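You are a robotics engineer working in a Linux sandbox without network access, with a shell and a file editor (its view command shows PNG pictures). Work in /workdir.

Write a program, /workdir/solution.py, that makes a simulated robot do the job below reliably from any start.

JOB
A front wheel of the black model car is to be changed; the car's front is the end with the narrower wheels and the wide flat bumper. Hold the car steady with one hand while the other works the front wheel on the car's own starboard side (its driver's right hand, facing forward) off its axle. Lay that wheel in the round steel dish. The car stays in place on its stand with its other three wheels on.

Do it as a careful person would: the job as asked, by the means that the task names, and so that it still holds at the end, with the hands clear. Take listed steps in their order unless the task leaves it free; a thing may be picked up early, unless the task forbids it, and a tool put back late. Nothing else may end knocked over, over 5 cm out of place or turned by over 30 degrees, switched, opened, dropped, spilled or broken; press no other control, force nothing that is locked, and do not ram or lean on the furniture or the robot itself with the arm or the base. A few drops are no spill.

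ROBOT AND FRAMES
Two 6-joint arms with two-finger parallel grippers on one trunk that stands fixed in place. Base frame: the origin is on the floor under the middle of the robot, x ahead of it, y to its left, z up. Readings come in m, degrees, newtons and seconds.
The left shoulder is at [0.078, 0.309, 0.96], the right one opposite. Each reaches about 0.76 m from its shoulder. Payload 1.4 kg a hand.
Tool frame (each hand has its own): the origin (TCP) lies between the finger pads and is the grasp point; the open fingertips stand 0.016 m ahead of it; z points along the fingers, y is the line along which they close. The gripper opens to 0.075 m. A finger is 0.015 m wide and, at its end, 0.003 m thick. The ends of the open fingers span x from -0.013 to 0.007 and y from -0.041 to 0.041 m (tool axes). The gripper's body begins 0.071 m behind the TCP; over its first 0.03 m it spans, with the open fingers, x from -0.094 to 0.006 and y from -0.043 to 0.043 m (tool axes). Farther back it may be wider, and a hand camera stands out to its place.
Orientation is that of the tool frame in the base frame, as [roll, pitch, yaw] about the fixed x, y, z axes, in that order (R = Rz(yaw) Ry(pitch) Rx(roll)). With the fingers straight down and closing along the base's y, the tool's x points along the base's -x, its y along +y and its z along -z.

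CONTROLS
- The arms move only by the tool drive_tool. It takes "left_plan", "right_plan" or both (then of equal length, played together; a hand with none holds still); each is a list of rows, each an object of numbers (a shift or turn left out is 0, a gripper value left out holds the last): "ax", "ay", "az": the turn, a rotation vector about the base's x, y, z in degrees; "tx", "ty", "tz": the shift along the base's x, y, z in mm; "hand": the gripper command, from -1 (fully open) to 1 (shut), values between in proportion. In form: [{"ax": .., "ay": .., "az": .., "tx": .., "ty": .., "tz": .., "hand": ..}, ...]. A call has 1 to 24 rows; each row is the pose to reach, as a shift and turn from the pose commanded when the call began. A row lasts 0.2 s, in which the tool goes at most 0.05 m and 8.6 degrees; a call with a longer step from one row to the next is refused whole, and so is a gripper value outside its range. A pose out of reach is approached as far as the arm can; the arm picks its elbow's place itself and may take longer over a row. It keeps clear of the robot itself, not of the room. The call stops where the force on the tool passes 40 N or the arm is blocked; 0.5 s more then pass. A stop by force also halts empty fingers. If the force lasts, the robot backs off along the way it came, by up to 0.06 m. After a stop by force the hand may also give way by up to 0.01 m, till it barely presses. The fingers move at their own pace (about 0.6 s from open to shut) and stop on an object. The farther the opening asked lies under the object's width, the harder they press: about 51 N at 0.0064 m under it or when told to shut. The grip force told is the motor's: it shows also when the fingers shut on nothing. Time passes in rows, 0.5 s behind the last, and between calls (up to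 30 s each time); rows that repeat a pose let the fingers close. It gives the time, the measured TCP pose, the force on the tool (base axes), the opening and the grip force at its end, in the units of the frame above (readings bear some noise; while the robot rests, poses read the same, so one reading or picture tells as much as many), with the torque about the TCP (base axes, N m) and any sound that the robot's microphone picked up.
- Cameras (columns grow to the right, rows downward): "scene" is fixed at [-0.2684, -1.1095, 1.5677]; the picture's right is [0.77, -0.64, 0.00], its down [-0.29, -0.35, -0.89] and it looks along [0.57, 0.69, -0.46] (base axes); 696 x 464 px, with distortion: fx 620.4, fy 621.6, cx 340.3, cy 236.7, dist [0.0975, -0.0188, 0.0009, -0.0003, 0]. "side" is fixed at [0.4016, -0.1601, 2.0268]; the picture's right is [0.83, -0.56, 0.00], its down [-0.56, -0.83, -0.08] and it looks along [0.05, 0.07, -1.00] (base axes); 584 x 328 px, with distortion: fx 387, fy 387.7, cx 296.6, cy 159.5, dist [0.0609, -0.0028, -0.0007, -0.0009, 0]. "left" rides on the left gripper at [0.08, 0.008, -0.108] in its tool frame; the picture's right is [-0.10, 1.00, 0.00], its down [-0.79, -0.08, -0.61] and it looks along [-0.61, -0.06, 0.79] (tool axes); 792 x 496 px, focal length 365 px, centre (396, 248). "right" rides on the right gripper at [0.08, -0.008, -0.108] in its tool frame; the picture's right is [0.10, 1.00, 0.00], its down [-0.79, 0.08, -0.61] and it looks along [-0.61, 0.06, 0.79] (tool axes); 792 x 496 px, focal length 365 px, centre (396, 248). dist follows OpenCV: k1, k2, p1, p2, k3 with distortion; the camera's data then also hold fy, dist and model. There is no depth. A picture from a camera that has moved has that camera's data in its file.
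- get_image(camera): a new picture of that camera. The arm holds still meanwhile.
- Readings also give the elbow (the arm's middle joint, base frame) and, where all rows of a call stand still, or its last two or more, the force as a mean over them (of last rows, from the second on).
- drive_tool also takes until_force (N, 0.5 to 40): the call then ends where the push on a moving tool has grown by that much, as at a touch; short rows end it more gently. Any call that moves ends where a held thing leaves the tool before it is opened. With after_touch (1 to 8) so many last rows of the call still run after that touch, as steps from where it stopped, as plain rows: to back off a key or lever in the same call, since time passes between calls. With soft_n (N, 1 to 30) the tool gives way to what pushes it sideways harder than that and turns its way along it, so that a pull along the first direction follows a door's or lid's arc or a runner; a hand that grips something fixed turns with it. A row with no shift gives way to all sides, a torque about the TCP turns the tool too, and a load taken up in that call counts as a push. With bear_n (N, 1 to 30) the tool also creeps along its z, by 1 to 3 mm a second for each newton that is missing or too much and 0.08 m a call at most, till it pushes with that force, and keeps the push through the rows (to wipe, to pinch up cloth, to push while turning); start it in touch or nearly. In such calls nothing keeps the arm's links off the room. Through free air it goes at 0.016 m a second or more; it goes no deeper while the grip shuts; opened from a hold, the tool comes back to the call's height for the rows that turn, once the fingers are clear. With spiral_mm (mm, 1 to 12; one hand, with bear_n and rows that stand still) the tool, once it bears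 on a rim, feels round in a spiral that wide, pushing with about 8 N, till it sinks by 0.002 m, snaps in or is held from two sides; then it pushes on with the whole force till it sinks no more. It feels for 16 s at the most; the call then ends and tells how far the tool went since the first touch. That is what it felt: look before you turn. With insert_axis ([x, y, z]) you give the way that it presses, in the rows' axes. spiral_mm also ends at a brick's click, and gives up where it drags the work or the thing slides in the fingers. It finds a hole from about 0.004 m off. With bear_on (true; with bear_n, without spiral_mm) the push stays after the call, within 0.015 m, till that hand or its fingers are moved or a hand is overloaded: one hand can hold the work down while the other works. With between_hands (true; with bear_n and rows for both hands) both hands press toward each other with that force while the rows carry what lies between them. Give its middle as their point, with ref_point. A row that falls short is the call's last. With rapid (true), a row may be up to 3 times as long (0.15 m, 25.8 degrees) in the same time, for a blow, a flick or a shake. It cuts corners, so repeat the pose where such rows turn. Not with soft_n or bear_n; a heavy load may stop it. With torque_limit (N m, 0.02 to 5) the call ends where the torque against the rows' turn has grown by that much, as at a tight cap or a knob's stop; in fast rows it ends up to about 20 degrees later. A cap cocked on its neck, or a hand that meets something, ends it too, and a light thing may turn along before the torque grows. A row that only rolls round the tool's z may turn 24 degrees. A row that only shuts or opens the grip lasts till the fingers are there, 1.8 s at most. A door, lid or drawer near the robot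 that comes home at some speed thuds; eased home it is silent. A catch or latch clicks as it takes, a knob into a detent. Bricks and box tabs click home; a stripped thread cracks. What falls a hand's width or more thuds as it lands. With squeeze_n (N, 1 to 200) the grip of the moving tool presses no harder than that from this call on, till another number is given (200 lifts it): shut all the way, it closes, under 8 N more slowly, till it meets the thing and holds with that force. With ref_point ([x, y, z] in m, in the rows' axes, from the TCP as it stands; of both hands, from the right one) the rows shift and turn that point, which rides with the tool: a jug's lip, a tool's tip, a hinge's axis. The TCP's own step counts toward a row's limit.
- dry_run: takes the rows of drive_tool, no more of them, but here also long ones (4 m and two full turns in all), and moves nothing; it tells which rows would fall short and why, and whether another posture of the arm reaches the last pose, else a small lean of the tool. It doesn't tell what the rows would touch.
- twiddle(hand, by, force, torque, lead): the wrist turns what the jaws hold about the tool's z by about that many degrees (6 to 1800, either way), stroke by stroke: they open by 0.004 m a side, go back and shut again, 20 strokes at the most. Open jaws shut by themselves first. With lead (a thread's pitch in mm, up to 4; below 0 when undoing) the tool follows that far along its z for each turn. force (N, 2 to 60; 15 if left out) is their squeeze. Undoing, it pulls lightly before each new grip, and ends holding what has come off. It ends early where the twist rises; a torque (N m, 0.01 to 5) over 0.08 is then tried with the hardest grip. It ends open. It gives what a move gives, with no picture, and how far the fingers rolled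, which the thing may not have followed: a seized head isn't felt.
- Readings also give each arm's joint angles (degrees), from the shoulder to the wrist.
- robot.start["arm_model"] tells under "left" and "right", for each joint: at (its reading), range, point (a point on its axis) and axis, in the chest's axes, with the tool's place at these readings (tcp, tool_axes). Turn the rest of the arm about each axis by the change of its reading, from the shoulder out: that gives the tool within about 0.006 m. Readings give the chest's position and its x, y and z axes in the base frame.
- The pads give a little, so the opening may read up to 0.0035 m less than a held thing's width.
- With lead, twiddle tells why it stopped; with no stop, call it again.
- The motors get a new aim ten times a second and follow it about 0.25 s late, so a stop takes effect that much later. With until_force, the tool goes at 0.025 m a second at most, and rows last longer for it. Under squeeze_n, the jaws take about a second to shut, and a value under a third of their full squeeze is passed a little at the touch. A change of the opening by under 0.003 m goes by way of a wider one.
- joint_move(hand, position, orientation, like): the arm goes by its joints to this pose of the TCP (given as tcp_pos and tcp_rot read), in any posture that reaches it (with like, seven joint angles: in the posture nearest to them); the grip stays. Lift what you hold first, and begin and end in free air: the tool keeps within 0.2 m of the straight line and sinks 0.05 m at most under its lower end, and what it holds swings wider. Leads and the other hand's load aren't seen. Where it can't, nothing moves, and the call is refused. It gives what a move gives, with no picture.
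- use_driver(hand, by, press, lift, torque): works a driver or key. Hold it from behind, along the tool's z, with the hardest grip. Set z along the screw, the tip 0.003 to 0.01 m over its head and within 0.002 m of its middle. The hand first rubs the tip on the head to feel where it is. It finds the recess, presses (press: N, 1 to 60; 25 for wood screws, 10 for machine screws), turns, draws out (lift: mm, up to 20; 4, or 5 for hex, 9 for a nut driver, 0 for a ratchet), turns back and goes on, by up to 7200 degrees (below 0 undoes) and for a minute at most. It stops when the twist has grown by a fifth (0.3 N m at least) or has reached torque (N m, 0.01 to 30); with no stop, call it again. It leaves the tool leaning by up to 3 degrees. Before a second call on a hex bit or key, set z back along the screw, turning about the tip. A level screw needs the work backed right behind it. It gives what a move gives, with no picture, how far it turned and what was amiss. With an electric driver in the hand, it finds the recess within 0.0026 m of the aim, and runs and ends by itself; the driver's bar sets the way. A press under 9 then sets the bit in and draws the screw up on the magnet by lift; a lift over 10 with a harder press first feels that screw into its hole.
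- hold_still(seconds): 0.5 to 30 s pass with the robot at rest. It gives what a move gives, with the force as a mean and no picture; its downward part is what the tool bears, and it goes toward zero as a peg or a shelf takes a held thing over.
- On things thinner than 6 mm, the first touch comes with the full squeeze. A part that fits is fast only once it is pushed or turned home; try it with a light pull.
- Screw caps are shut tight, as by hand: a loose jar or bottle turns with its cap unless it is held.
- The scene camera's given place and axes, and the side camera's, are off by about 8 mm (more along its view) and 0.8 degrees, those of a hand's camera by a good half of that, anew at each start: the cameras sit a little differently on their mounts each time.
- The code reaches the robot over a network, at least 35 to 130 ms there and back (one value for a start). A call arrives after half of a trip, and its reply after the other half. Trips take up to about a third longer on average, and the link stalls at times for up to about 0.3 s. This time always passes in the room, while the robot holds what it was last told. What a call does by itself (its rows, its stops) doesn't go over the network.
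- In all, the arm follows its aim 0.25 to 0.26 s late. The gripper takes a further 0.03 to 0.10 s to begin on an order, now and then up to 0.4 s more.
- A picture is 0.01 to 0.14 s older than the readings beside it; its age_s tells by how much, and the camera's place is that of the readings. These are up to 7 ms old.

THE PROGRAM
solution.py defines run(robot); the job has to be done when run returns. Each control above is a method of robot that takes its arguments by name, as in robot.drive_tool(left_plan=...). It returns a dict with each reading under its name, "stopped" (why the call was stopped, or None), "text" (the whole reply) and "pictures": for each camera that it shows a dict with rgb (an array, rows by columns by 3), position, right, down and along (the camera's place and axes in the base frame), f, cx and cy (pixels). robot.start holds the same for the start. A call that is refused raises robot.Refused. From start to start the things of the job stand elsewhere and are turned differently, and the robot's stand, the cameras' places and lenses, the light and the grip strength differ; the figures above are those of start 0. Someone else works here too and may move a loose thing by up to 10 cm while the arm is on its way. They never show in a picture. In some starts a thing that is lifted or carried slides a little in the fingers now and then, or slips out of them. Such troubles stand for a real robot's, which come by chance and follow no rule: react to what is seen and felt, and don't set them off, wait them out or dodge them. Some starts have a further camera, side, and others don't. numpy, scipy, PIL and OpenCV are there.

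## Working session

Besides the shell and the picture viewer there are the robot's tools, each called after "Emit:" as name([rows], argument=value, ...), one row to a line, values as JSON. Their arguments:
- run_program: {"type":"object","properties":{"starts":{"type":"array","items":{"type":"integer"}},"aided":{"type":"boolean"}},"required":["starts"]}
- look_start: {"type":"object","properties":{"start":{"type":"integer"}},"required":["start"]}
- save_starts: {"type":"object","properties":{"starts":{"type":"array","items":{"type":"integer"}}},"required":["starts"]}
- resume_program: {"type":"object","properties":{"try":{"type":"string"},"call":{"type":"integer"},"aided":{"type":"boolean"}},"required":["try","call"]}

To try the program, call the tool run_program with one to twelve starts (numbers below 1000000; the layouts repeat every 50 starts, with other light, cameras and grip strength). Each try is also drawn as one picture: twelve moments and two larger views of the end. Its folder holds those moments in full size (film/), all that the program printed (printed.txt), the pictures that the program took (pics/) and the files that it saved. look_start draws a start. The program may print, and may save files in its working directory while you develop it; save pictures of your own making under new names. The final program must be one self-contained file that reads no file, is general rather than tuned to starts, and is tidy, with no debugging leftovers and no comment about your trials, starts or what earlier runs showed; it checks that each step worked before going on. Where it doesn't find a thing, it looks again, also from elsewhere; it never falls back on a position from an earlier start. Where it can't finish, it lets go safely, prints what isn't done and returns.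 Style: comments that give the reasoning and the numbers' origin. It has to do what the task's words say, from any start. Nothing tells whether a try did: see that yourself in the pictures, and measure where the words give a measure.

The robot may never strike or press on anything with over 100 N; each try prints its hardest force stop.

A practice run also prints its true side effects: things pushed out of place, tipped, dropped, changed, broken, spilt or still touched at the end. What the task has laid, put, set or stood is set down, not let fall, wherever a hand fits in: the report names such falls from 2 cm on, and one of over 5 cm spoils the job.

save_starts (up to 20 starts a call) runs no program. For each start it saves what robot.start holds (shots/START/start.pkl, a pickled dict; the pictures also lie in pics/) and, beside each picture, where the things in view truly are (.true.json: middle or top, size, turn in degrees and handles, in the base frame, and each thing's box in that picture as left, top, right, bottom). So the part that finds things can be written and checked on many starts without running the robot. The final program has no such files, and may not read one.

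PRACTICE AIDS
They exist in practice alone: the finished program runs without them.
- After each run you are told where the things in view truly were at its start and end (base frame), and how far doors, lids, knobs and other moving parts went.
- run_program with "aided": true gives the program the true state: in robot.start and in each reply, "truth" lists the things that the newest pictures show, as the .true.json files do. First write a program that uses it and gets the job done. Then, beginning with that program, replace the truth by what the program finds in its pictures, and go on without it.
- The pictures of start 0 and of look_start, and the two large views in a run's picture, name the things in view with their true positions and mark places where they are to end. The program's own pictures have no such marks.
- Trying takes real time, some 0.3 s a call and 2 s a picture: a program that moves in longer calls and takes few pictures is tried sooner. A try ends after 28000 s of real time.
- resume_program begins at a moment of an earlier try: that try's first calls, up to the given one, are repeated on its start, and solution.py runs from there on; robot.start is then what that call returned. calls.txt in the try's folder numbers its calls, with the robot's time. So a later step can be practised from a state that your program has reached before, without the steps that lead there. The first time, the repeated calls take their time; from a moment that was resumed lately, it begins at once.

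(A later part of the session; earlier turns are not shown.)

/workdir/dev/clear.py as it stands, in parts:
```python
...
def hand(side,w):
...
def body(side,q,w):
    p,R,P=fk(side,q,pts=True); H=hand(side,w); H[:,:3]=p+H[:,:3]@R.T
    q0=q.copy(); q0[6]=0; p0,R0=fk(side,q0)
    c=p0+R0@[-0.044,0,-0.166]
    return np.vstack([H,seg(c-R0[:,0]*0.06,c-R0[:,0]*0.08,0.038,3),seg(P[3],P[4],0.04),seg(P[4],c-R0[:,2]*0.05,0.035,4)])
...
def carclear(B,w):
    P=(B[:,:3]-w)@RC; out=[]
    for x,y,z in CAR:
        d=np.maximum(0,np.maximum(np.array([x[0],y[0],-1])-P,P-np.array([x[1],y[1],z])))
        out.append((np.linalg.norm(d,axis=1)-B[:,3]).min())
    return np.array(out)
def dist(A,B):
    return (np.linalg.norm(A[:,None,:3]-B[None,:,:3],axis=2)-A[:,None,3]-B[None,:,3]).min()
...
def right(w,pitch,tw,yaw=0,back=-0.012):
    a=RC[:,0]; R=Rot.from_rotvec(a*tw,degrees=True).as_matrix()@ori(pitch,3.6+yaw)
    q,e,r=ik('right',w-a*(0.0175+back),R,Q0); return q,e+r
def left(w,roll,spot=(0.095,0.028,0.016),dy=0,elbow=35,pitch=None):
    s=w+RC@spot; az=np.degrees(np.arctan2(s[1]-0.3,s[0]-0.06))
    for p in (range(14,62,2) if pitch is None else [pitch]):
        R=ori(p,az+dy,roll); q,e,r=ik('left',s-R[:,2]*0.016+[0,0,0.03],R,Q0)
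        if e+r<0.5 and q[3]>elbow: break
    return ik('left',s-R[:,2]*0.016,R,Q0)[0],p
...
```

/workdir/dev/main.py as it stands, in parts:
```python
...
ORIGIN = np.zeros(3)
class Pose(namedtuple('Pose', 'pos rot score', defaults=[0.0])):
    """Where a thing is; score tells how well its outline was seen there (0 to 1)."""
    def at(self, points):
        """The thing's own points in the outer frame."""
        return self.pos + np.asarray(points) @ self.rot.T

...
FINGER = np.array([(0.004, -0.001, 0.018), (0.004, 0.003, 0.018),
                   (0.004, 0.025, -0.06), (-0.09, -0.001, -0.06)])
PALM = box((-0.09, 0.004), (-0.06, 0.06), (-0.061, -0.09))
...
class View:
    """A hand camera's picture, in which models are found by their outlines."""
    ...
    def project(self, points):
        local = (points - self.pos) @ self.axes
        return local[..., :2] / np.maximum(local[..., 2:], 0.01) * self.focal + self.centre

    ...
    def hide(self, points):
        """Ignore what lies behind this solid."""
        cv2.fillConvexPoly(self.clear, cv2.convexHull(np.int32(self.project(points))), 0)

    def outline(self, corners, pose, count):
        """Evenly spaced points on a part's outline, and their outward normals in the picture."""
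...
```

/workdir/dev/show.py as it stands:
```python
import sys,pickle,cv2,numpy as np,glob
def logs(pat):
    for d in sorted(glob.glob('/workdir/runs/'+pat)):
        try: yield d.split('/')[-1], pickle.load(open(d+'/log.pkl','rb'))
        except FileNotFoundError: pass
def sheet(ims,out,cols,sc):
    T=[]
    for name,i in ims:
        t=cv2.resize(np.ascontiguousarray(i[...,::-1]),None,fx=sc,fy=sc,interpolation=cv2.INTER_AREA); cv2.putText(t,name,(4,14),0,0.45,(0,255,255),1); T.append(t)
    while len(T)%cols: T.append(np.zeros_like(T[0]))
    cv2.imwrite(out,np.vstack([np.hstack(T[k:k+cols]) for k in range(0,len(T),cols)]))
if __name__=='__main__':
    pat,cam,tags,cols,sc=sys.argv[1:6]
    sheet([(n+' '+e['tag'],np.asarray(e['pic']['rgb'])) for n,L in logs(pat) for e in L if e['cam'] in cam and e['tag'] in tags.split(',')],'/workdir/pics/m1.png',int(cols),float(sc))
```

Emit:
run_program(starts=[41,47,7,15], aided=true)

```text
start 41: the program ran to its end; ended at 58 s after 40 calls; force stops 0; side effects: none; picture: runs/018_start41/film.png
truly, at the start (base frame, m): model car middle [0.634, 0.019, 0.936], turned -90.0 degrees; right front axle middle [0.522, -0.098, 0.896], turned to -0.0 degrees (shut 0.0, open 360.0); steel parts dish middle [0.655, -0.466, 0.871], turned 108.0 degrees; front wheel middle [0.528, -0.097, 0.896], turned -86.0 degrees; right steering knuckle middle [0.534, -0.097, 0.896], turned to 0.0 degrees (shut -14.0, open 14.0); pliers middle [0.546, -0.227, 0.857], turned -153.0 degrees; body clip middle [0.581, -0.146, 0.914], turned -65.0 degrees; red battery lead middle [0.544, -0.021, 0.908]; right rear axle middle [0.508, 0.194, 0.901], turned to -0.0 degrees (shut 0.0, open 360.0); rear wheel middle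 [0.512, 0.194, 0.901], turned -86.0 degrees; black battery lead middle [0.55, -0.021, 0.909]; right body post middle [0.585, -0.145, 0.909], turned to -0.0 degrees (shut -90.0, open 90.0); pliers handle middle [0.539, -0.258, 0.858], turned to 0.0 degrees (shut 0.0, open 32.0); right front battery strap middle [0.549, -0.01, 0.895], turned -90.0 degrees; right battery plug middle [0.544, 0.01, 0.907], turned 3.0 degrees; right rear battery strap middle [0.543, 0.083, 0.896], turned -90.0 degrees
truly, at the end (base frame, m): model car middle [0.634, 0.019, 0.936], turned -90.0 degrees; right front axle middle [0.522, -0.098, 0.896], turned to -0.0 degrees (shut 0.0, open 360.0); steel parts dish middle [0.655, -0.466, 0.871], turned 108.0 degrees; right rear axle middle [0.508, 0.194, 0.901], turned to -0.0 degrees (shut 0.0, open 360.0); rear wheel middle [0.512, 0.194, 0.901], turned -86.0 degrees; right rear battery strap middle [0.543, 0.083, 0.896], turned -90.0 degrees; spur gear middle [0.568, 0.151, 0.906], turned to 0.0 degrees (shut 0.0, open 360.0); pinion gear middle [0.573, 0.118, 0.91], turned to -0.0 degrees (shut 0.0, open 360.0); pack A connector middle [0.543, 0.034, 0.907], turned to -0.0 degrees (shut 0.0, open 40.0); right battery plug middle [0.544, 0.01, 0.907], turned 3.0 degrees; battery pack middle [0.538, 0.048, 0.9], turned -87.0 degrees; red battery lead middle [0.544, -0.021, 0.908]; right front battery strap middle [0.549, -0.01, 0.895], turned -90.0 degrees; black battery lead middle [0.55, -0.021, 0.909]; pliers handle middle [0.539, -0.258, 0.858], turned to 0.0 degrees (shut 0.0, open 32.0); pliers middle [0.546, -0.227, 0.857], turned -153.0 degrees
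truly, parts that move: right front axle turns from 0 (shut) to 360 (open) degrees: -0 at the start, -0 to -0 on the way, -0 at the end; right steering knuckle turns from -14 (shut) to 14 (open) degrees: 0 at the start, 0 to 0 on the way, -0 at the end; right rear axle turns from 0 (shut) to 360 (open) degrees: -0 at the start, -0 to -0 on the way, -0 at the end; right body post turns from -90 (shut) to 90 (open) degrees: -0 at the start, -0 to -0 on the way, -0 at the end; pliers handle turns from 0 (shut) to 32 (open) degrees: 0 at the start, 0 to 0 on the way, 0 at the end; pack A connector turns from 0 (shut) to 40 (open) degrees: -0 at the start, -0 to -0 on the way, -0 at the end; spur gear turns from 0 (shut) to 360 (open) degrees: 0 at the start, 0 to 0 on the way, 0 at the end; pinion gear turns from 0 (shut) to 360 (open) degrees: -0 at the start, -0 to -0 on the way, -0 at the end
Not done: the left hand does not rest on the deck

start 47: the program ran to its end; ended at 101 s after 84 calls; force stops 0; side effects: none; picture: runs/018_start47/film.png
truly, at the start (base frame, m): model car middle [0.634, 0.069, 0.936], turned -90.0 degrees; right front axle middle [0.522, -0.048, 0.896], turned to -0.0 degrees (shut 0.0, open 360.0); steel parts dish middle [0.679, -0.482, 0.871], turned -85.0 degrees; front wheel middle [0.528, -0.047, 0.896], turned -86.0 degrees; pliers middle [0.546, -0.177, 0.857], turned -153.0 degrees; right steering knuckle middle [0.534, -0.047, 0.896], turned to 0.0 degrees (shut -14.0, open 14.0); pliers handle middle [0.539, -0.208, 0.858], turned to 0.0 degrees (shut 0.0, open 32.0); body clip middle [0.581, -0.096, 0.914], turned -65.0 degrees; right body post middle [0.585, -0.095, 0.909], turned to -0.0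 degrees (shut -90.0, open 90.0); red battery lead middle [0.544, 0.029, 0.908]; black battery lead middle [0.55, 0.029, 0.909]; right front battery strap middle [0.549, 0.04, 0.895], turned -90.0 degrees; right battery plug middle [0.544, 0.06, 0.907], turned 3.0 degrees; rear wheel middle [0.512, 0.244, 0.901], turned -86.0 degrees; pack A connector middle [0.543, 0.084, 0.907], turned to -0.0 degrees (shut 0.0, open 40.0); battery pack middle [0.538, 0.098, 0.9], turned -87.0 degrees
truly, at the end (base frame, m): model car middle [0.638, 0.068, 0.936], turned -89.0 degrees; right front axle middle [0.529, -0.051, 0.896], turned to -0.0 degrees (shut 0.0, open 360.0); steel parts dish middle [0.679, -0.481, 0.871], turned -83.0 degrees; right rear axle middle [0.509, 0.24, 0.901], turned to -0.0 degrees (shut 0.0, open 360.0); rear wheel middle [0.512, 0.24, 0.901], turned -85.0 degrees; right rear battery strap middle [0.546, 0.129, 0.896], turned -89.0 degrees; pack A connector middle [0.546, 0.081, 0.907], turned to -0.0 degrees (shut 0.0, open 40.0); right battery plug middle [0.549, 0.056, 0.907], turned 5.0 degrees; pinion gear middle [0.575, 0.165, 0.91], turned to -0.1 degrees (shut 0.0, open 360.0); spur gear middle [0.569, 0.199, 0.906], turned to 0.1 degrees (shut 0.0, open 360.0); battery pack middle [0.541, 0.095, 0.9], turned -85.0 degrees; red battery lead middle [0.549, 0.026, 0.907]; right front battery strap middle [0.553, 0.037, 0.895], turned -89.0 degrees; black battery lead middle [0.555, 0.026, 0.909]; cooling fan middle [0.626, 0.084, 0.916], turned to 0.0 degrees (shut 0.0, open 360.0); right steering knuckle middle [0.54, -0.05, 0.896], turned to -0.2 degrees (shut -14.0, open 14.0)
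truly, parts that move: right front axle turns from 0 (shut) to 360 (open) degrees: -0 at the start, -0.5 to 0.2 on the way, -0 at the end; right steering knuckle turns from -14 (shut) to 14 (open) degrees: 0 at the start, -0.2 to 0.2 on the way, -0.2 at the end; pliers handle turns from 0 (shut) to 32 (open) degrees: 0 at the start, 0 to 0 on the way, 0 at the end; right body post turns from -90 (shut) to 90 (open) degrees: -0 at the start, -0 to -0 on the way, -0 at the end; pack A connector turns from 0 (shut) to 40 (open) degrees: -0 at the start, -0 to -0 on the way, -0 at the end; pinion gear turns from 0 (shut) to 360 (open) degrees: -0 at the start, -0.1 to -0 on the way, -0.1 at the end; spur gear turns from 0 (shut) to 360 (open) degrees: 0 at the start, 0 to 0.1 on the way, 0.1 at the end; car power switch slides from 0 (shut) to 4 (open) mm: 0 at the start, 0 to 0 on the way, 0 at the end
!! 51.6 right take_wheel_off/grip_wheel/settle/travel ['row 1 (row 1: the arm would meet the other arm; short by 0.004 m and 0.0 degrees)'] None None
!! 55.6 right take_wheel_off/grip_wheel/settle/travel ['row 1 (row 1: the arm would meet the other arm; short by 0.005 m and 0.0 degrees)'] None None
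!! 56.4 right take_wheel_off/grip_wheel/settle/nudge ['row 1 (row 1: the arm would meet the other arm; short by 0.003 m and 0.0 degrees)'] None None
!! 57.2 right take_wheel_off/grip_wheel/settle/nudge ['row 1 (row 1: the arm would meet the other arm; short by 0.003 m and 0.0 degrees)'] None None
!! 58.0 right take_wheel_off/grip_wheel/settle/nudge ['row 1 (row 1: the arm would meet the other arm; short by 0.003 m and 0.0 degrees)'] None None
!! 58.8 right take_wheel_off/grip_wheel/settle/nudge ['row 1 (row 1: the arm would meet the other arm; short by 0.003 m and 0.0 degrees)'] None None

start 7: the program ran to its end; ended at 92 s after 68 calls; force stops 0; side effects: none; picture: runs/018_start7/film.png
truly, at the start (base frame, m): model car middle [0.534, 0.069, 0.936], turned -90.0 degrees; steel parts dish middle [0.532, -0.392, 0.871], turned 169.0 degrees; front wheel middle [0.428, -0.047, 0.896], turned -86.0 degrees; pliers middle [0.446, -0.177, 0.857], turned -153.0 degrees; body clip middle [0.481, -0.096, 0.914], turned -65.0 degrees; pliers handle middle [0.439, -0.208, 0.858], turned to 0.0 degrees (shut 0.0, open 32.0); right body post middle [0.485, -0.095, 0.909], turned to -0.0 degrees (shut -90.0, open 90.0); red battery lead middle [0.444, 0.029, 0.908]; black battery lead middle [0.45, 0.029, 0.909]; right front battery strap middle [0.449, 0.04, 0.895], turned -90.0 degrees; right battery plug middle [0.444, 0.06, 0.907], turned 3.0 degrees; rear wheel middle [0.412, 0.244, 0.901], turned -86.0 degrees; pack A connector middle [0.443, 0.084, 0.907], turned to -0.0 degrees (shut 0.0, open 40.0); body clip middle [0.574, -0.087, 0.914], turned -144.0 degrees; left body post middle [0.576, -0.091, 0.909], turned to -0.0 degrees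 (shut -90.0, open 90.0); battery pack middle [0.438, 0.098, 0.9], turned -87.0 degrees
truly, at the end (base frame, m): model car middle [0.537, 0.068, 0.936], turned -89.0 degrees; right front axle middle [0.426, -0.05, 0.896], turned to -0.1 degrees (shut 0.0, open 360.0); steel parts dish middle [0.532, -0.392, 0.871], turned 168.0 degrees; right rear axle middle [0.408, 0.241, 0.901], turned to -0.1 degrees (shut 0.0, open 360.0); rear wheel middle [0.412, 0.241, 0.901], turned -86.0 degrees; right rear battery strap middle [0.444, 0.13, 0.896], turned -89.0 degrees; pinion gear middle [0.474, 0.166, 0.91], turned to -0.8 degrees (shut 0.0, open 360.0); pack A connector middle [0.445, 0.082, 0.907], turned to -0.0 degrees (shut 0.0, open 40.0); spur gear middle [0.468, 0.199, 0.906], turned to 0.3 degrees (shut 0.0, open 360.0); right battery plug middle [0.447, 0.057, 0.907], turned 4.0 degrees; battery pack middle [0.44, 0.096, 0.9], turned -86.0 degrees; red battery lead middle [0.447, 0.026, 0.907]; right front battery strap middle [0.451, 0.037, 0.895], turned -89.0 degrees; black battery lead middle [0.453, 0.026, 0.909]; car power switch middle [0.493, 0.035, 0.915], slid to 0.0 (shut 0.0, open 0.004); cooling fan middle [0.524, 0.084, 0.916], turned to 0.0 degrees (shut 0.0, open 360.0)
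truly, parts that move: pliers handle turns from 0 (shut) to 32 (open) degrees: 0 at the start, 0 to 0 on the way, 0 at the end; right body post turns from -90 (shut) to 90 (open) degrees: -0 at the start, -0 to -0 on the way, 0 at the end; pack A connector turns from 0 (shut) to 40 (open) degrees: -0 at the start, -0 to -0 on the way, -0 at the end; left body post turns from -90 (shut) to 90 (open) degrees: -0 at the start, -0 to -0 on the way, 0 at the end; pinion gear turns from 0 (shut) to 360 (open) degrees: -0 at the start, -0.8 to -0 on the way, -0.8 at the end; spur gear turns from 0 (shut) to 360 (open) degrees: 0 at the start, 0 to 0.3 on the way, 0.3 at the end; right front axle turns from 0 (shut) to 360 (open) degrees: -0 at the start, -0.1 to 0.1 on the way, -0.1 at the end; right rear axle turns from 0 (shut) to 360 (open) degrees: -0 at the start, -0.1 to -0 on the way, -0.1 at the end

start 15: the program ran to its end; ended at 83 s after 66 calls; force stops 0; side effects: none; picture: runs/018_start15/film.png
truly, at the start (base frame, m): model car middle [0.634, 0.119, 0.936], turned -90.0 degrees; right front axle middle [0.522, 0.002, 0.896], turned to -0.0 degrees (shut 0.0, open 360.0); steel parts dish middle [0.633, -0.382, 0.871], turned -142.0 degrees; pliers middle [0.546, -0.127, 0.857], turned -153.0 degrees; front wheel middle [0.528, 0.003, 0.896], turned -86.0 degrees; right steering knuckle middle [0.534, 0.003, 0.896], turned to 0.0 degrees (shut -14.0, open 14.0); pliers handle middle [0.539, -0.158, 0.858], turned to 0.0 degrees (shut 0.0, open 32.0); right rear axle middle [0.508, 0.294, 0.901], turned to -0.0 degrees (shut 0.0, open 360.0); rear wheel middle [0.512, 0.294, 0.901], turned -86.0 degrees; body clip middle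 [0.581, -0.046, 0.914], turned -65.0 degrees; right body post middle [0.585, -0.045, 0.909], turned to -0.0 degrees (shut -90.0, open 90.0); red battery lead middle [0.544, 0.079, 0.908]; black battery lead middle [0.55, 0.079, 0.909]; right front battery strap middle [0.549, 0.09, 0.895], turned -90.0 degrees; right battery plug middle [0.544, 0.11, 0.907], turned 3.0 degrees; pack A connector middle [0.543, 0.134, 0.907], turned to -0.0 degrees (shut 0.0, open 40.0)
truly, at the end (base frame, m): model car middle [0.638, 0.118, 0.936], turned -89.0 degrees; right front axle middle [0.527, -0.001, 0.896], turned to -0.6 degrees (shut 0.0, open 360.0); steel parts dish middle [0.632, -0.381, 0.871], turned -140.0 degrees; pack A connector middle [0.546, 0.132, 0.907], turned to -0.0 degrees (shut 0.0, open 40.0); right battery plug middle [0.548, 0.107, 0.907], turned 4.0 degrees; right rear battery strap middle [0.545, 0.18, 0.896], turned -89.0 degrees; red battery lead middle [0.548, 0.076, 0.908]; right rear axle middle [0.509, 0.29, 0.901], turned to -0.6 degrees (shut 0.0, open 360.0); rear wheel middle [0.512, 0.29, 0.901], turned -85.0 degrees; battery pack middle [0.541, 0.145, 0.9], turned -86.0 degrees; black battery lead middle [0.554, 0.076, 0.909]; right front battery strap middle [0.552, 0.087, 0.895], turned -89.0 degrees; pinion gear middle [0.575, 0.216, 0.91], turned to -3.3 degrees (shut 0.0, open 360.0); spur gear middle [0.569, 0.249, 0.906], turned to 1.1 degrees (shut 0.0, open 360.0); right steering knuckle middle [0.539, 0.0, 0.896], turned to 0.1 degrees (shut -14.0, open 14.0); cooling fan middle [0.625, 0.134, 0.916], turned to 0.0 degrees (shut 0.0, open 360.0)
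truly, parts that move: right front axle turns from 0 (shut) to 360 (open) degrees: -0 at the start, -0.6 to -0 on the way, -0.6 at the end; right steering knuckle turns from -14 (shut) to 14 (open) degrees: 0 at the start, 0 to 0.1 on the way, 0.1 at the end; pliers handle turns from 0 (shut) to 32 (open) degrees: 0 at the start, 0 to 0 on the way, 0 at the end; right rear axle turns from 0 (shut) to 360 (open) degrees: -0 at the start, -0.6 to -0 on the way, -0.6 at the end; right body post turns from -90 (shut) to 90 (open) degrees: -0 at the start, -0 to -0 on the way, -0 at the end; pack A connector turns from 0 (shut) to 40 (open) degrees: -0 at the start, -0 to -0 on the way, -0 at the end; pinion gear turns from 0 (shut) to 360 (open) degrees: -0 at the start, -3.3 to -0 on the way, -3.3 at the end; spur gear turns from 0 (shut) to 360 (open) degrees: 0 at the start, 0 to 1.1 on the way, 1.1 at the end
Not done: the dish is not where it was seen before
```

```bash
cd /workdir && grep -h "hold_car" runs/018_start41/notes.txt runs/018_start47/notes.txt runs/018_start7/notes.txt | sed 's/take_wheel_off\///' | cut -c1-170; echo; grep -h "lay_in" runs/018_start15/notes.txt | sed 's/lay_in_dish\///' | cut -c1-170; echo;  grep -h "face_wheel\|grip_wheel\|pull" runs/018_start47/notes.txt | sed 's/take_wheel_off\///' | cut -c1-150
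```

```text
28.6 l hold_car/grip d[0, 0, 0] -> [0.3302, 0.1607, 1.1103] F[-0.3, -0.4, -0.1] w0.0000 q[29, 0, 0, 76, 80, 98, 15] 
31.9 l hold_car/travel d[242, -164, -113] -> [0.5683, -0.0024, 0.999] F[-9.2, 6.6, -3.1] w0.0000 q[34, 41, 0, 55, 40, 91, -53] 
    #8 hold_car NOSE [ 0.5346 -0.1006  0.8874] 0.53 d[ -7. -22.  23.] r[-1.4  2.5  6.9]
34.0 l hold_car/travel d[35, -46, -46] -> [0.606, -0.0481, 0.9497] F[-2.5, 1.0, 0.2] w0.0000 q[36, 61, 0, 31, 44, 91, -52] 
    #9 hold_car NOSE [ 0.5266 -0.1027  0.8783] 0.55 d[-8. -2. -9.] r[-1.8  3.4  6.1]
36.3 l hold_car/travel d[5, -13, -36] -> [0.6144, -0.0602, 0.9254] F[1.7, -1.2, 1.6] w0.0000 q[37, 64, 0, 33, 37, 92, -52] 
38.1 l hold_car/travel d[-4, -1, -29] -> [0.6205, -0.067, 0.9163] F[1.1, -0.2, 3.3] w0.0000 q[37, 64, 0, 35, 32, 92, -51] 
39.5 l hold_car/press d[-16, 10, -40] -> [0.6221, -0.0689, 0.9144] F[-9.0, 6.7, 5.2] w0.0000 q[37, 66, 0, 32, 34, 93, -51] 
28.9 l hold_car/grip d[0, 0, 0] -> [0.3299, 0.1594, 1.1113] F[-0.9, -0.8, 2.0] w0.0000 q[30, 0, 0, 75, 80, 98, 16] 
32.0 l hold_car/travel d[240, -138, -96] -> [0.5671, 0.0212, 1.0177] F[-11.2, 6.5, -4.8] w0.0000 q[33, 41, 0, 49, 48, 91, -52] 
    #8 hold_car NOSE [ 0.5327 -0.0531  0.894 ] 0.48 d[-3. -7. 18.] r[-1.5 -0.6  5.6]
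33.9 l hold_car/travel d[35, -26, -52] -> [0.604, -0.0045, 0.9683] F[-12.5, 7.9, -3.6] w0.0000 q[33, 56, 0, 36, 48, 91, -52] 
    #9 hold_car NOSE [ 0.5308 -0.0541  0.8956] 0.58 d[-2. -1.  2.] r[-1.9  0.2  4.9]
36.0 l hold_car/travel d[11, -11, -31] -> [0.6149, -0.0135, 0.9365] F[0.4, 0.1, 0.1] w0.0000 q[33, 62, 0, 31, 46, 91, -52] 
37.4 l hold_car/travel d[0, -2, -17] -> [0.6199, -0.0165, 0.9278] F[5.4, -3.2, 4.0] w0.0000 q[33, 61, 0, 34, 42, 91, -52] 
38.8 l hold_car/press d[-16, 8, -35] -> [0.6198, -0.0165, 0.9261] F[2.8, -2.9, 6.8] w0.0000 q[33, 61, 0, 36, 41, 91, -52] 
40.5 l hold_car/press d[-12, 22, -65] -> [0.6205, -0.0151, 0.9222] F[-11.2, 4.3, 15.9] w0.0000 q[33, 61, 0, 36, 41, 91, -52] 
    #10 hold_car CHASSIS [ 0.5291 -0.0538  0.8912] 0.47 d[-2.  0. -4.] r[-1.8  1.2  4.2]
29.5 l hold_car/grip d[0, 0, 0] -> [0.3304, 0.158, 1.108] F[-0.5, 0.1, 0.8] w0.0000 q[30, 0, 0, 75, 80, 98, 16] 
32.8 l hold_car/travel d[157, -157, -59] -> [0.4897, 0.0032, 1.055] F[-1.5, 1.2, -0.6] w0.0000 q[39, 43, 0, 32, 74, 92, -50] 
    #8 hold_car NOSE [ 0.4298 -0.0583  0.8997] 0.51 d[-2. -1. -3.] r[-3.3 -1.   1.4]
34.7 l hold_car/travel d[20, -23, -78] -> [0.5103, -0.0167, 0.9783] F[-8.4, 8.2, -4.7] w0.0000 q[39, 53, 0, 31, 70, 92, -50] 
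    #9 hold_car NOSE [ 0.4298 -0.0555  0.8986] 0.50 d[ 0.  3. -1.] r[-2.9 -0.6  1.4]
36.8 l hold_car/travel d[9, -7, -35] -> [0.5192, -0.0266, 0.9473] F[-0.4, 0.8, 0.8] w0.0000 q[39, 55, 0, 35, 64, 92, -50] 
38.5 l hold_car/travel d[0, 3, -22] -> [0.5201, -0.0249, 0.9314] F[4.6, -3.9, 5.5] w0.0000 q[39, 53, 0, 42, 58, 92, -50] 
39.7 l hold_car/press d[-11, 6, -23] -> [0.5196, -0.0246, 0.9295] F[3.6, -2.6, 9.3] w0.0000 q[39, 53, 0, 42, 58, 92, -50] 
41.0 l hold_car/press d[12, 8, -42] -> [0.5222, -0.0229, 0.9269] F[-9.6, 4.9, 16.6] w0.0000 q[39, 54, 0, 42, 58, 92, -50] 
    #10 hold_car CHASSIS [ 0.4299 -0.0545  0.8879] 0.47 d[  0.   1. -11.] r[-1.6 -2.1  2.6]

66.4 r follow_dish/bring_over/travel d[127, -377, 5] -> [0.6078, -0.3745, 0.9575] F[2.7, 0.7, -0.5] w0.0685 q[0, 63, 0, 18, 88, 103, -110] 
    #14 follow_dish/look_past_wheel WHEEL [ 0.6089 -0.3765  0.9471] 0.80 d[ 0. -1.  1.] r[-103.6   42.9   90.8]
    #14 follow_dish/look_past_wheel DISH [ 0.6132 -0.386   0.8671] 0.82 d[ -1.  -2. -14.] r[-0.4  1.4  0. ]
69.1 r bring_over/travel d[4, -9, -74] -> [0.6144, -0.3853, 0.8942] F[2.1, 0.7, 1.6] w0.0685 q[-1, 61, 0, 37, 73, 102, -112] 
    #15 look_past_wheel WHEEL [ 0.6148 -0.3873  0.8839] 0.57 d[-0.  0.  0.] r[-104.9   42.1   93.8]
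    #15 look_past_wheel DISH [ 0.6212 -0.3811  0.8612] 0.20 d[ 8.  5. -6.] r[0.2 1.2 0. ]

21.9 r face_wheel/travel d[132, 98, -106] -> [0.4627, -0.0524, 1.0099] F[1.2, -0.2, 3.5] w0.0751 q[40, 3, 0, 128, -27, 121, 28] 
23.7 r face_wheel/travel d[-3, -1, -136] -> [0.4604, -0.0527, 0.8728] F[-0.8, 0.6, -2.0] w0.0751 q[40, 28, 0, 139, -62, 121, 29] 
    #6 face_wheel WHEEL [ 0.5324 -0.0504  0.903 ] 0.69 d[-19.  -2.  29.] r[-0.8 -0.3  2.3]
25.6 r face_wheel/settle/travel d[12, -1, 30] -> [0.4686, -0.0548, 0.8936] F[-3.2, -1.4, -0.8] w0.0751 q[39, 23, 0, 137, -54, 120, 28] 
26.4 r face_wheel/settle/nudge d[3, 1, 7] -> [0.4712, -0.0543, 0.8989] F[-1.1, 1.0, -3.2] w0.0751 q[39, 22, 0, 136, -52, 120, 28] 
27.1 r face_wheel/settle/nudge d[1, 0, 3] -> [0.4716, -0.0539, 0.9017] F[-0.2, 0.2, -3.3] w0.0751 q[39, 22, 0, 136, -51, 120, 28] 
    #7 face_wheel WHEEL [ 0.535  -0.0497  0.9051] 0.73 d[3. 1. 2.] r[ 0.9 -1.1  2.3]
41.8 r grip_wheel/settle/travel d[23, 2, 2] -> [0.4956, -0.0513, 0.9126] F[-2.2, -0.8, 4.3] w0.0751 q[36, 23, 0, 131, -49, 118, 28] 
42.7 r grip_wheel/settle/nudge d[0, 0, -5] -> [0.4959, -0.0512, 0.9077] F[-1.9, 0.2, 2.5] w0.0751 q[36, 24, 0, 131, -50, 118, 28] 
43.5 r grip_wheel/settle/nudge d[-1, 0, -2] -> [0.4962, -0.051, 0.9077] F[-0.6, -0.1, 2.6] w0.0751 q[36, 24, 0, 131, -51, 118, 28] 
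44.3 r grip_wheel/settle/nudge d[-1, -1, -2] -> [0.496, -0.051, 0.9055] F[0.3, 0.0, 3.7] w0.0751 q[36, 25, 0, 131, -51, 118, 28] 
    #11 grip_wheel WHEEL [ 0.5338 -0.0491  0.9038] 0.71 d[-1.  1. -1.] r[ 0.9 -0.2  2.8]
45.5 r grip_wheel/settle/travel d[13, 0, -2] -> [0.5068, -0.0517, 0.9028] F[-3.6, -2.2, 1.4] w0.0751 q[35, 26, 0, 129, -51, 116, 27] 
46.3 r grip_wheel/settle/nudge d[1, 1, 1] -> [0.5081, -0.051, 0.9035] F[-1.7, -0.3, -0.1] w0.0751 q[35, 26, 0, 129, -51, 116, 27] 
    #12 grip_wheel WHEEL [ 0.5345 -0.0487  0.9041] 0.65 d[1. 0. 0.] r[-0.9  0.6  2.8]
47.5 r grip_wheel/settle/travel d[15, 2, 1] -> [0.5205, -0.0505, 0.9046] F[-3.4, -1.8, 0.5] w0.0751 q[34, 28, 0, 126, -49, 115, 27] 
48.2 r grip_wheel/settle/nudge d[2, 1, 0] -> [0.5207, -0.0502, 0.9048] F[-3.6, -2.0, 1.2] w0.0751 q[34, 28, 0, 126, -49, 116, 27] 
49.0 r grip_wheel/settle/nudge d[2, 1, -1] -> [0.5208, -0.0502, 0.9048] F[-3.5, -1.7, 0.3] w0.0751 q[34, 28, 0, 126, -49, 116, 27] 
49.8 r grip_wheel/settle/nudge d[2, 1, -1] -> [0.5208, -0.0502, 0.9048] F[-3.3, -1.5, 1.6] w0.0751 q[34, 28, 0, 126, -49, 116, 27] 
50.6 r grip_wheel/settle/nudge d[2, 1, -1] -> [0.5209, -0.0502, 0.9049] F[-3.7, -2.0, 0.8] w0.0751 q[34, 28, 0, 126, -49, 116, 27] 
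    #13 grip_wheel WHEEL [ 0.5357 -0.0483  0.904 ] 0.65 d[ 1.  0. -0.] r[ 0.8 -0.1  3. ]
51.6 r grip_wheel/settle/travel d[4, 1, -1] -> [0.5209, -0.0502, 0.9049] F[-3.4, -1.2, 0.4] w0.0751 q[34, 28, 0, 126, -49, 116, 27] 
52.3 r grip_wheel/settle/nudge d[3, 1, -1] -> [0.5209, -0.0502, 0.9049] F[-3.2, -1.9, 0.9] w0.0751 q[34, 28, 0, 126, -49, 116, 27] 
53.1 r grip_wheel/settle/nudge d[3, 1, -1] -> [0.521, -0.0502, 0.9049] F[-3.2, -2.2, 1.5] w0.0751 q[34, 28, 0, 126, -49, 116, 27] 
53.9 r grip_wheel/settle/nudge d[3, 1, -1] -> [0.521, -0.0502, 0.9049] F[-2.8, -1.1, 0.8] w0.0751 q[34, 28, 0, 126, -49, 116, 27] 
54.7 r grip_wheel/settle/nudge d[3, 1, -1] -> [0.521, -0.0502, 0.9049] F[-2.9, -1.6, 0.3] w0.0751 q[34, 28, 0, 126, -49, 116, 27] 
    #14 grip_wheel WHEEL [ 0.5366 -0.0487  0.9039] 0.66 d[ 1. -0. -0.] r[ 0.5 -0.4  3. ]
55.6 r grip_wheel/settle/travel d[5, 1, -1] -> [0.5212, -0.0503, 0.905] F[-3.3, -1.5, 0.7] w0.0751 q[34, 28, 0, 126, -49, 116, 27] 
56.4 r grip_wheel/settle/nudge d[3, 1, -1] -> [0.5212, -0.0503, 0.905] F[-3.4, -1.5, 1.0] w0.0751 q[34, 28, 0, 126, -49, 116, 27] 
57.2 r grip_wheel/settle/nudge d[3, 1, -1] -> [0.5213, -0.0502, 0.905] F[-2.0, -1.2, 0.2] w0.0751 q[34, 28, 0, 126, -49, 116, 27] 
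58.0 r grip_wheel/settle/nudge d[3, 1, -1] -> [0.5213, -0.0502, 0.905] F[-2.4, -1.9, 1.9] w0.0751 q[34, 28, 0, 126, -49, 115, 27] 
58.8 r grip_wheel/settle/nudge d[3, 1, -1] -> [0.5213, -0.0502, 0.905] F[-2.2, -1.0, 1.3] w0.0751 q[34, 28, 0, 126, -49, 115, 27] 
    #15 grip_wheel WHEEL [ 0.5374 -0.0493  0.9038] 0.68 d[ 1. -1. -0.] r[-2.1  0.1  3.3]
60.3 r grip_wheel/grip d[0, 0, 0] -> [0.5216, -0.0508, 0.9048] F[-2.3, -1.0, 1.3] w0.0686 q[34, 28, 0, 126, -49, 116, 27] 
61.1 r pull_wheel/nudge d[-5, 0, 0] -> [0.5207, -0.0492, 0.9051] F[3.9, 1.7, -0.3] w0.0686 q[34, 28, 0, 126, -49, 116, 27] 
61.9 r pull_wheel/nudge d[-5, 0, 0] -> [0.5203, -0.049, 0.9054] F[10.9, 4.4, 0.7] w0.0686 q[35, 28, 0, 126, -49, 116, 27] 
62.6 r pull_wheel/nudge d[-5, 0, 0] -> [0.5111, -0.0506, 0.9036] F[4.5, 0.6, 0.5] w0.0686 q[35, 27, 0, 128, -50, 116, 27] pop
```

```bash
cd /workdir && cat > dev/see.py <<'E'
import sys,pickle,glob; sys.path.insert(0,'/workdir/dev')
import main as M
from main import *
from show import sheet
def load(pat):
    for d in sorted(glob.glob('/workdir/runs/'+pat)):
        try: yield d.split('/')[-1],pickle.load(open(d+'/log.pkl','rb'))
        except FileNotFoundError: pass
def tool(e):
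    s,c=e['state'],e['cam']; return Pose(np.array(s[c+'_tcp_pos']),Rotation.from_euler('xyz',s[c+'_tcp_rot'],degrees=True).as_matrix())
def view(e):
    v=View(dict(e['pic'],rgb=cv2.imdecode(e['pic']['png'],1)),e.get('mount',ORIGIN)); v.rgb=cv2.imdecode(e['pic']['png'],1)
    if e['cam'] in ('left','right'):
        f=FINGER+Y*e['state'][e['cam']+'_width']/2
        for s in (f,f*[1,-1,1],PALM): v.hide(tool(e).at(s))
    return v
def truth(e,name):
    return [t for t in e['truth'] or [] if t['name']==name]
def draw(v,fits):
    im=(255*(v.rgb/255.)**0.7).astype(np.uint8)
    for name,pose,col in fits:
        for c,_,n in getattr(M,name):
            for u in v.project(pose.at(v.outline(c,pose,max(n,40))[0])):
                if np.abs(u).max()<2000: cv2.circle(im,tuple((u*16).astype(int).tolist()),18,col,-1,cv2.LINE_AA,4)
    return im
if __name__=='__main__':
    ims=[]
    for a in sys.argv[3:]:
        pat,which=a.split(':')
        for n,L in load(pat):
            for i,e in enumerate(L):
                if str(i) in which.split(',') or any(w in e['tag'] for w in which.split(',') if not w.isdigit()):
                    ims.append(('%s #%d %s'%(n,i,' '.join('%.2f'%f[2][2] for f in e['fits'][-3:])),draw(view(e),[(f[0],Pose(*f[2]),(0,255,255)) for f in e['fits'] if f[0]])[:400,100:700]))
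    sheet(ims,'/workdir/pics/m1.png',int(sys.argv[1]),float(sys.argv[2]))
E
python dev/see.py 3 1 018_start41:8,9 018_start47:10 018_start15:14,15 018_start7:10
cd dev; python - <<'E'
import clear as C, numpy as np
np.set_printoptions(precision=0,suppress=True,linewidth=200)
for xy in [(0.528,-0.097),(0.428,-0.097),(0.528,0.003)]:
    w=np.r_[xy,0.896]; BR=[C.body('right',C.right(w,76,t,back=-0.006)[0],0.075) for t in (20,28)]
    for dy,roll in [(0,53),(0,40),(-10,40),(-10,30),(-20,40),(-20,30),(-20,20),(-30,20)]:
        q,p=C.left(w,roll,spot=(0.098,0.025,0.02),dy=dy); B=C.body('left',q,0); n=len(C.hand('left',0))
        print(xy,dy,roll,'pitch',p,q,'hand',(C.carclear(B[:n-13],w)*1000).min().round(),'cam',(C.carclear(B[n-13:n],w)*1000).min().round(),'arm',np.array([C.dist(B,b) for b in BR])*1000)
E
```

```text
(0.528, -0.097) 0 53 pitch 50 [ 37.  57.   0.  47.  26.  93. -51.] hand 6.0 cam 17.0 arm [33. 31.]
(0.528, -0.097) 0 40 pitch 52 [ 36.  56.   0.  49.  23.  92. -38.] hand 8.0 cam 7.0 arm [33. 33.]
(0.528, -0.097) -10 40 pitch 50 [ 34.  58.   0.  45.  28.  83. -46.] hand 4.0 cam 5.0 arm [44. 43.]
(0.528, -0.097) -10 30 pitch 52 [ 33.  56.   0.  48.  24.  82. -36.] hand 5.0 cam -1.0 arm [43. 43.]
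(0.528, -0.097) -20 40 pitch 52 [ 31.  56.   0.  49.  25.  73. -54.] hand 0.0 cam -7.0 arm [45. 47.]
(0.528, -0.097) -20 30 pitch 52 [ 31.  58.   0.  45.  28.  73. -44.] hand 1.0 cam -6.0 arm [54. 54.]
(0.528, -0.097) -20 20 pitch 54 [ 30.  57.   0.  47.  24.  72. -34.] hand 2.0 cam -12.0 arm [54. 55.]
(0.528, -0.097) -30 20 pitch 58 [ 27.  57.   0.  49.  21.  60. -41.] hand 0.0 cam -11.0 arm [64. 65.]
(0.428, -0.097) 0 53 pitch 34 [ 42.  49.   0.  53.  45.  92. -50.] hand 13.0 cam 16.0 arm [57. 54.]
(0.428, -0.097) 0 40 pitch 34 [ 41.  51.   0.  48.  47.  92. -37.] hand 15.0 cam 19.0 arm [57. 56.]
(0.428, -0.097) -10 40 pitch 34 [ 40.  49.   0.  51.  46.  85. -47.] hand 12.0 cam 10.0 arm [64. 62.]
(0.428, -0.097) -10 30 pitch 34 [ 39.  51.   0.  47.  48.  85. -37.] hand 13.0 cam 11.0 arm [64. 63.]
(0.428, -0.097) -20 40 pitch 34 [ 38.  49.   0.  50.  48.  79. -57.] hand 9.0 cam 7.0 arm [65. 65.]
(0.428, -0.097) -20 30 pitch 36 [ 38.  49.   0.  52.  45.  78. -47.] hand 9.0 cam 3.0 arm [71. 69.]
(0.428, -0.097) -20 20 pitch 36 [ 37.  51.   0.  48.  47.  78. -37.] hand 11.0 cam 3.0 arm [71. 71.]
(0.428, -0.097) -30 20 pitch 38 [ 35.  50.   0.  49.  47.  70. -47.] hand 7.0 cam -2.0 arm [79. 78.]
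(0.528, 0.003) 0 53 pitch 40 [ 29.  52.   0.  50.  38.  92. -50.] hand 14.0 cam 33.0 arm [41. 40.]
(0.528, 0.003) 0 40 pitch 42 [ 28.  51.   0.  52.  35.  92. -38.] hand 13.0 cam 30.0 arm [39. 37.]
(0.528, 0.003) -10 40 pitch 40 [ 27.  53.   0.  48.  40.  84. -47.] hand 13.0 cam 23.0 arm [47. 47.]
(0.528, 0.003) -10 30 pitch 42 [ 26.  51.   0.  51.  36.  84. -37.] hand 11.0 cam 24.0 arm [46. 44.]
(0.528, 0.003) -20 40 pitch 40 [ 25.  53.   0.  47.  42.  77. -56.] hand 10.0 cam 6.0 arm [56. 54.]
(0.528, 0.003) -20 30 pitch 42 [ 24.  52.   0.  49.  39.  76. -46.] hand 10.0 cam 11.0 arm [54. 54.]
(0.528, 0.003) -20 20 pitch 44 [ 23.  51.   0.  51.  36.  75. -36.] hand 8.0 cam 14.0 arm [52. 52.]
(0.528, 0.003) -30 20 pitch 46 [ 21.  52.   0.  50.  37.  66. -45.] hand 6.0 cam -0.0 arm [61. 62.]
```

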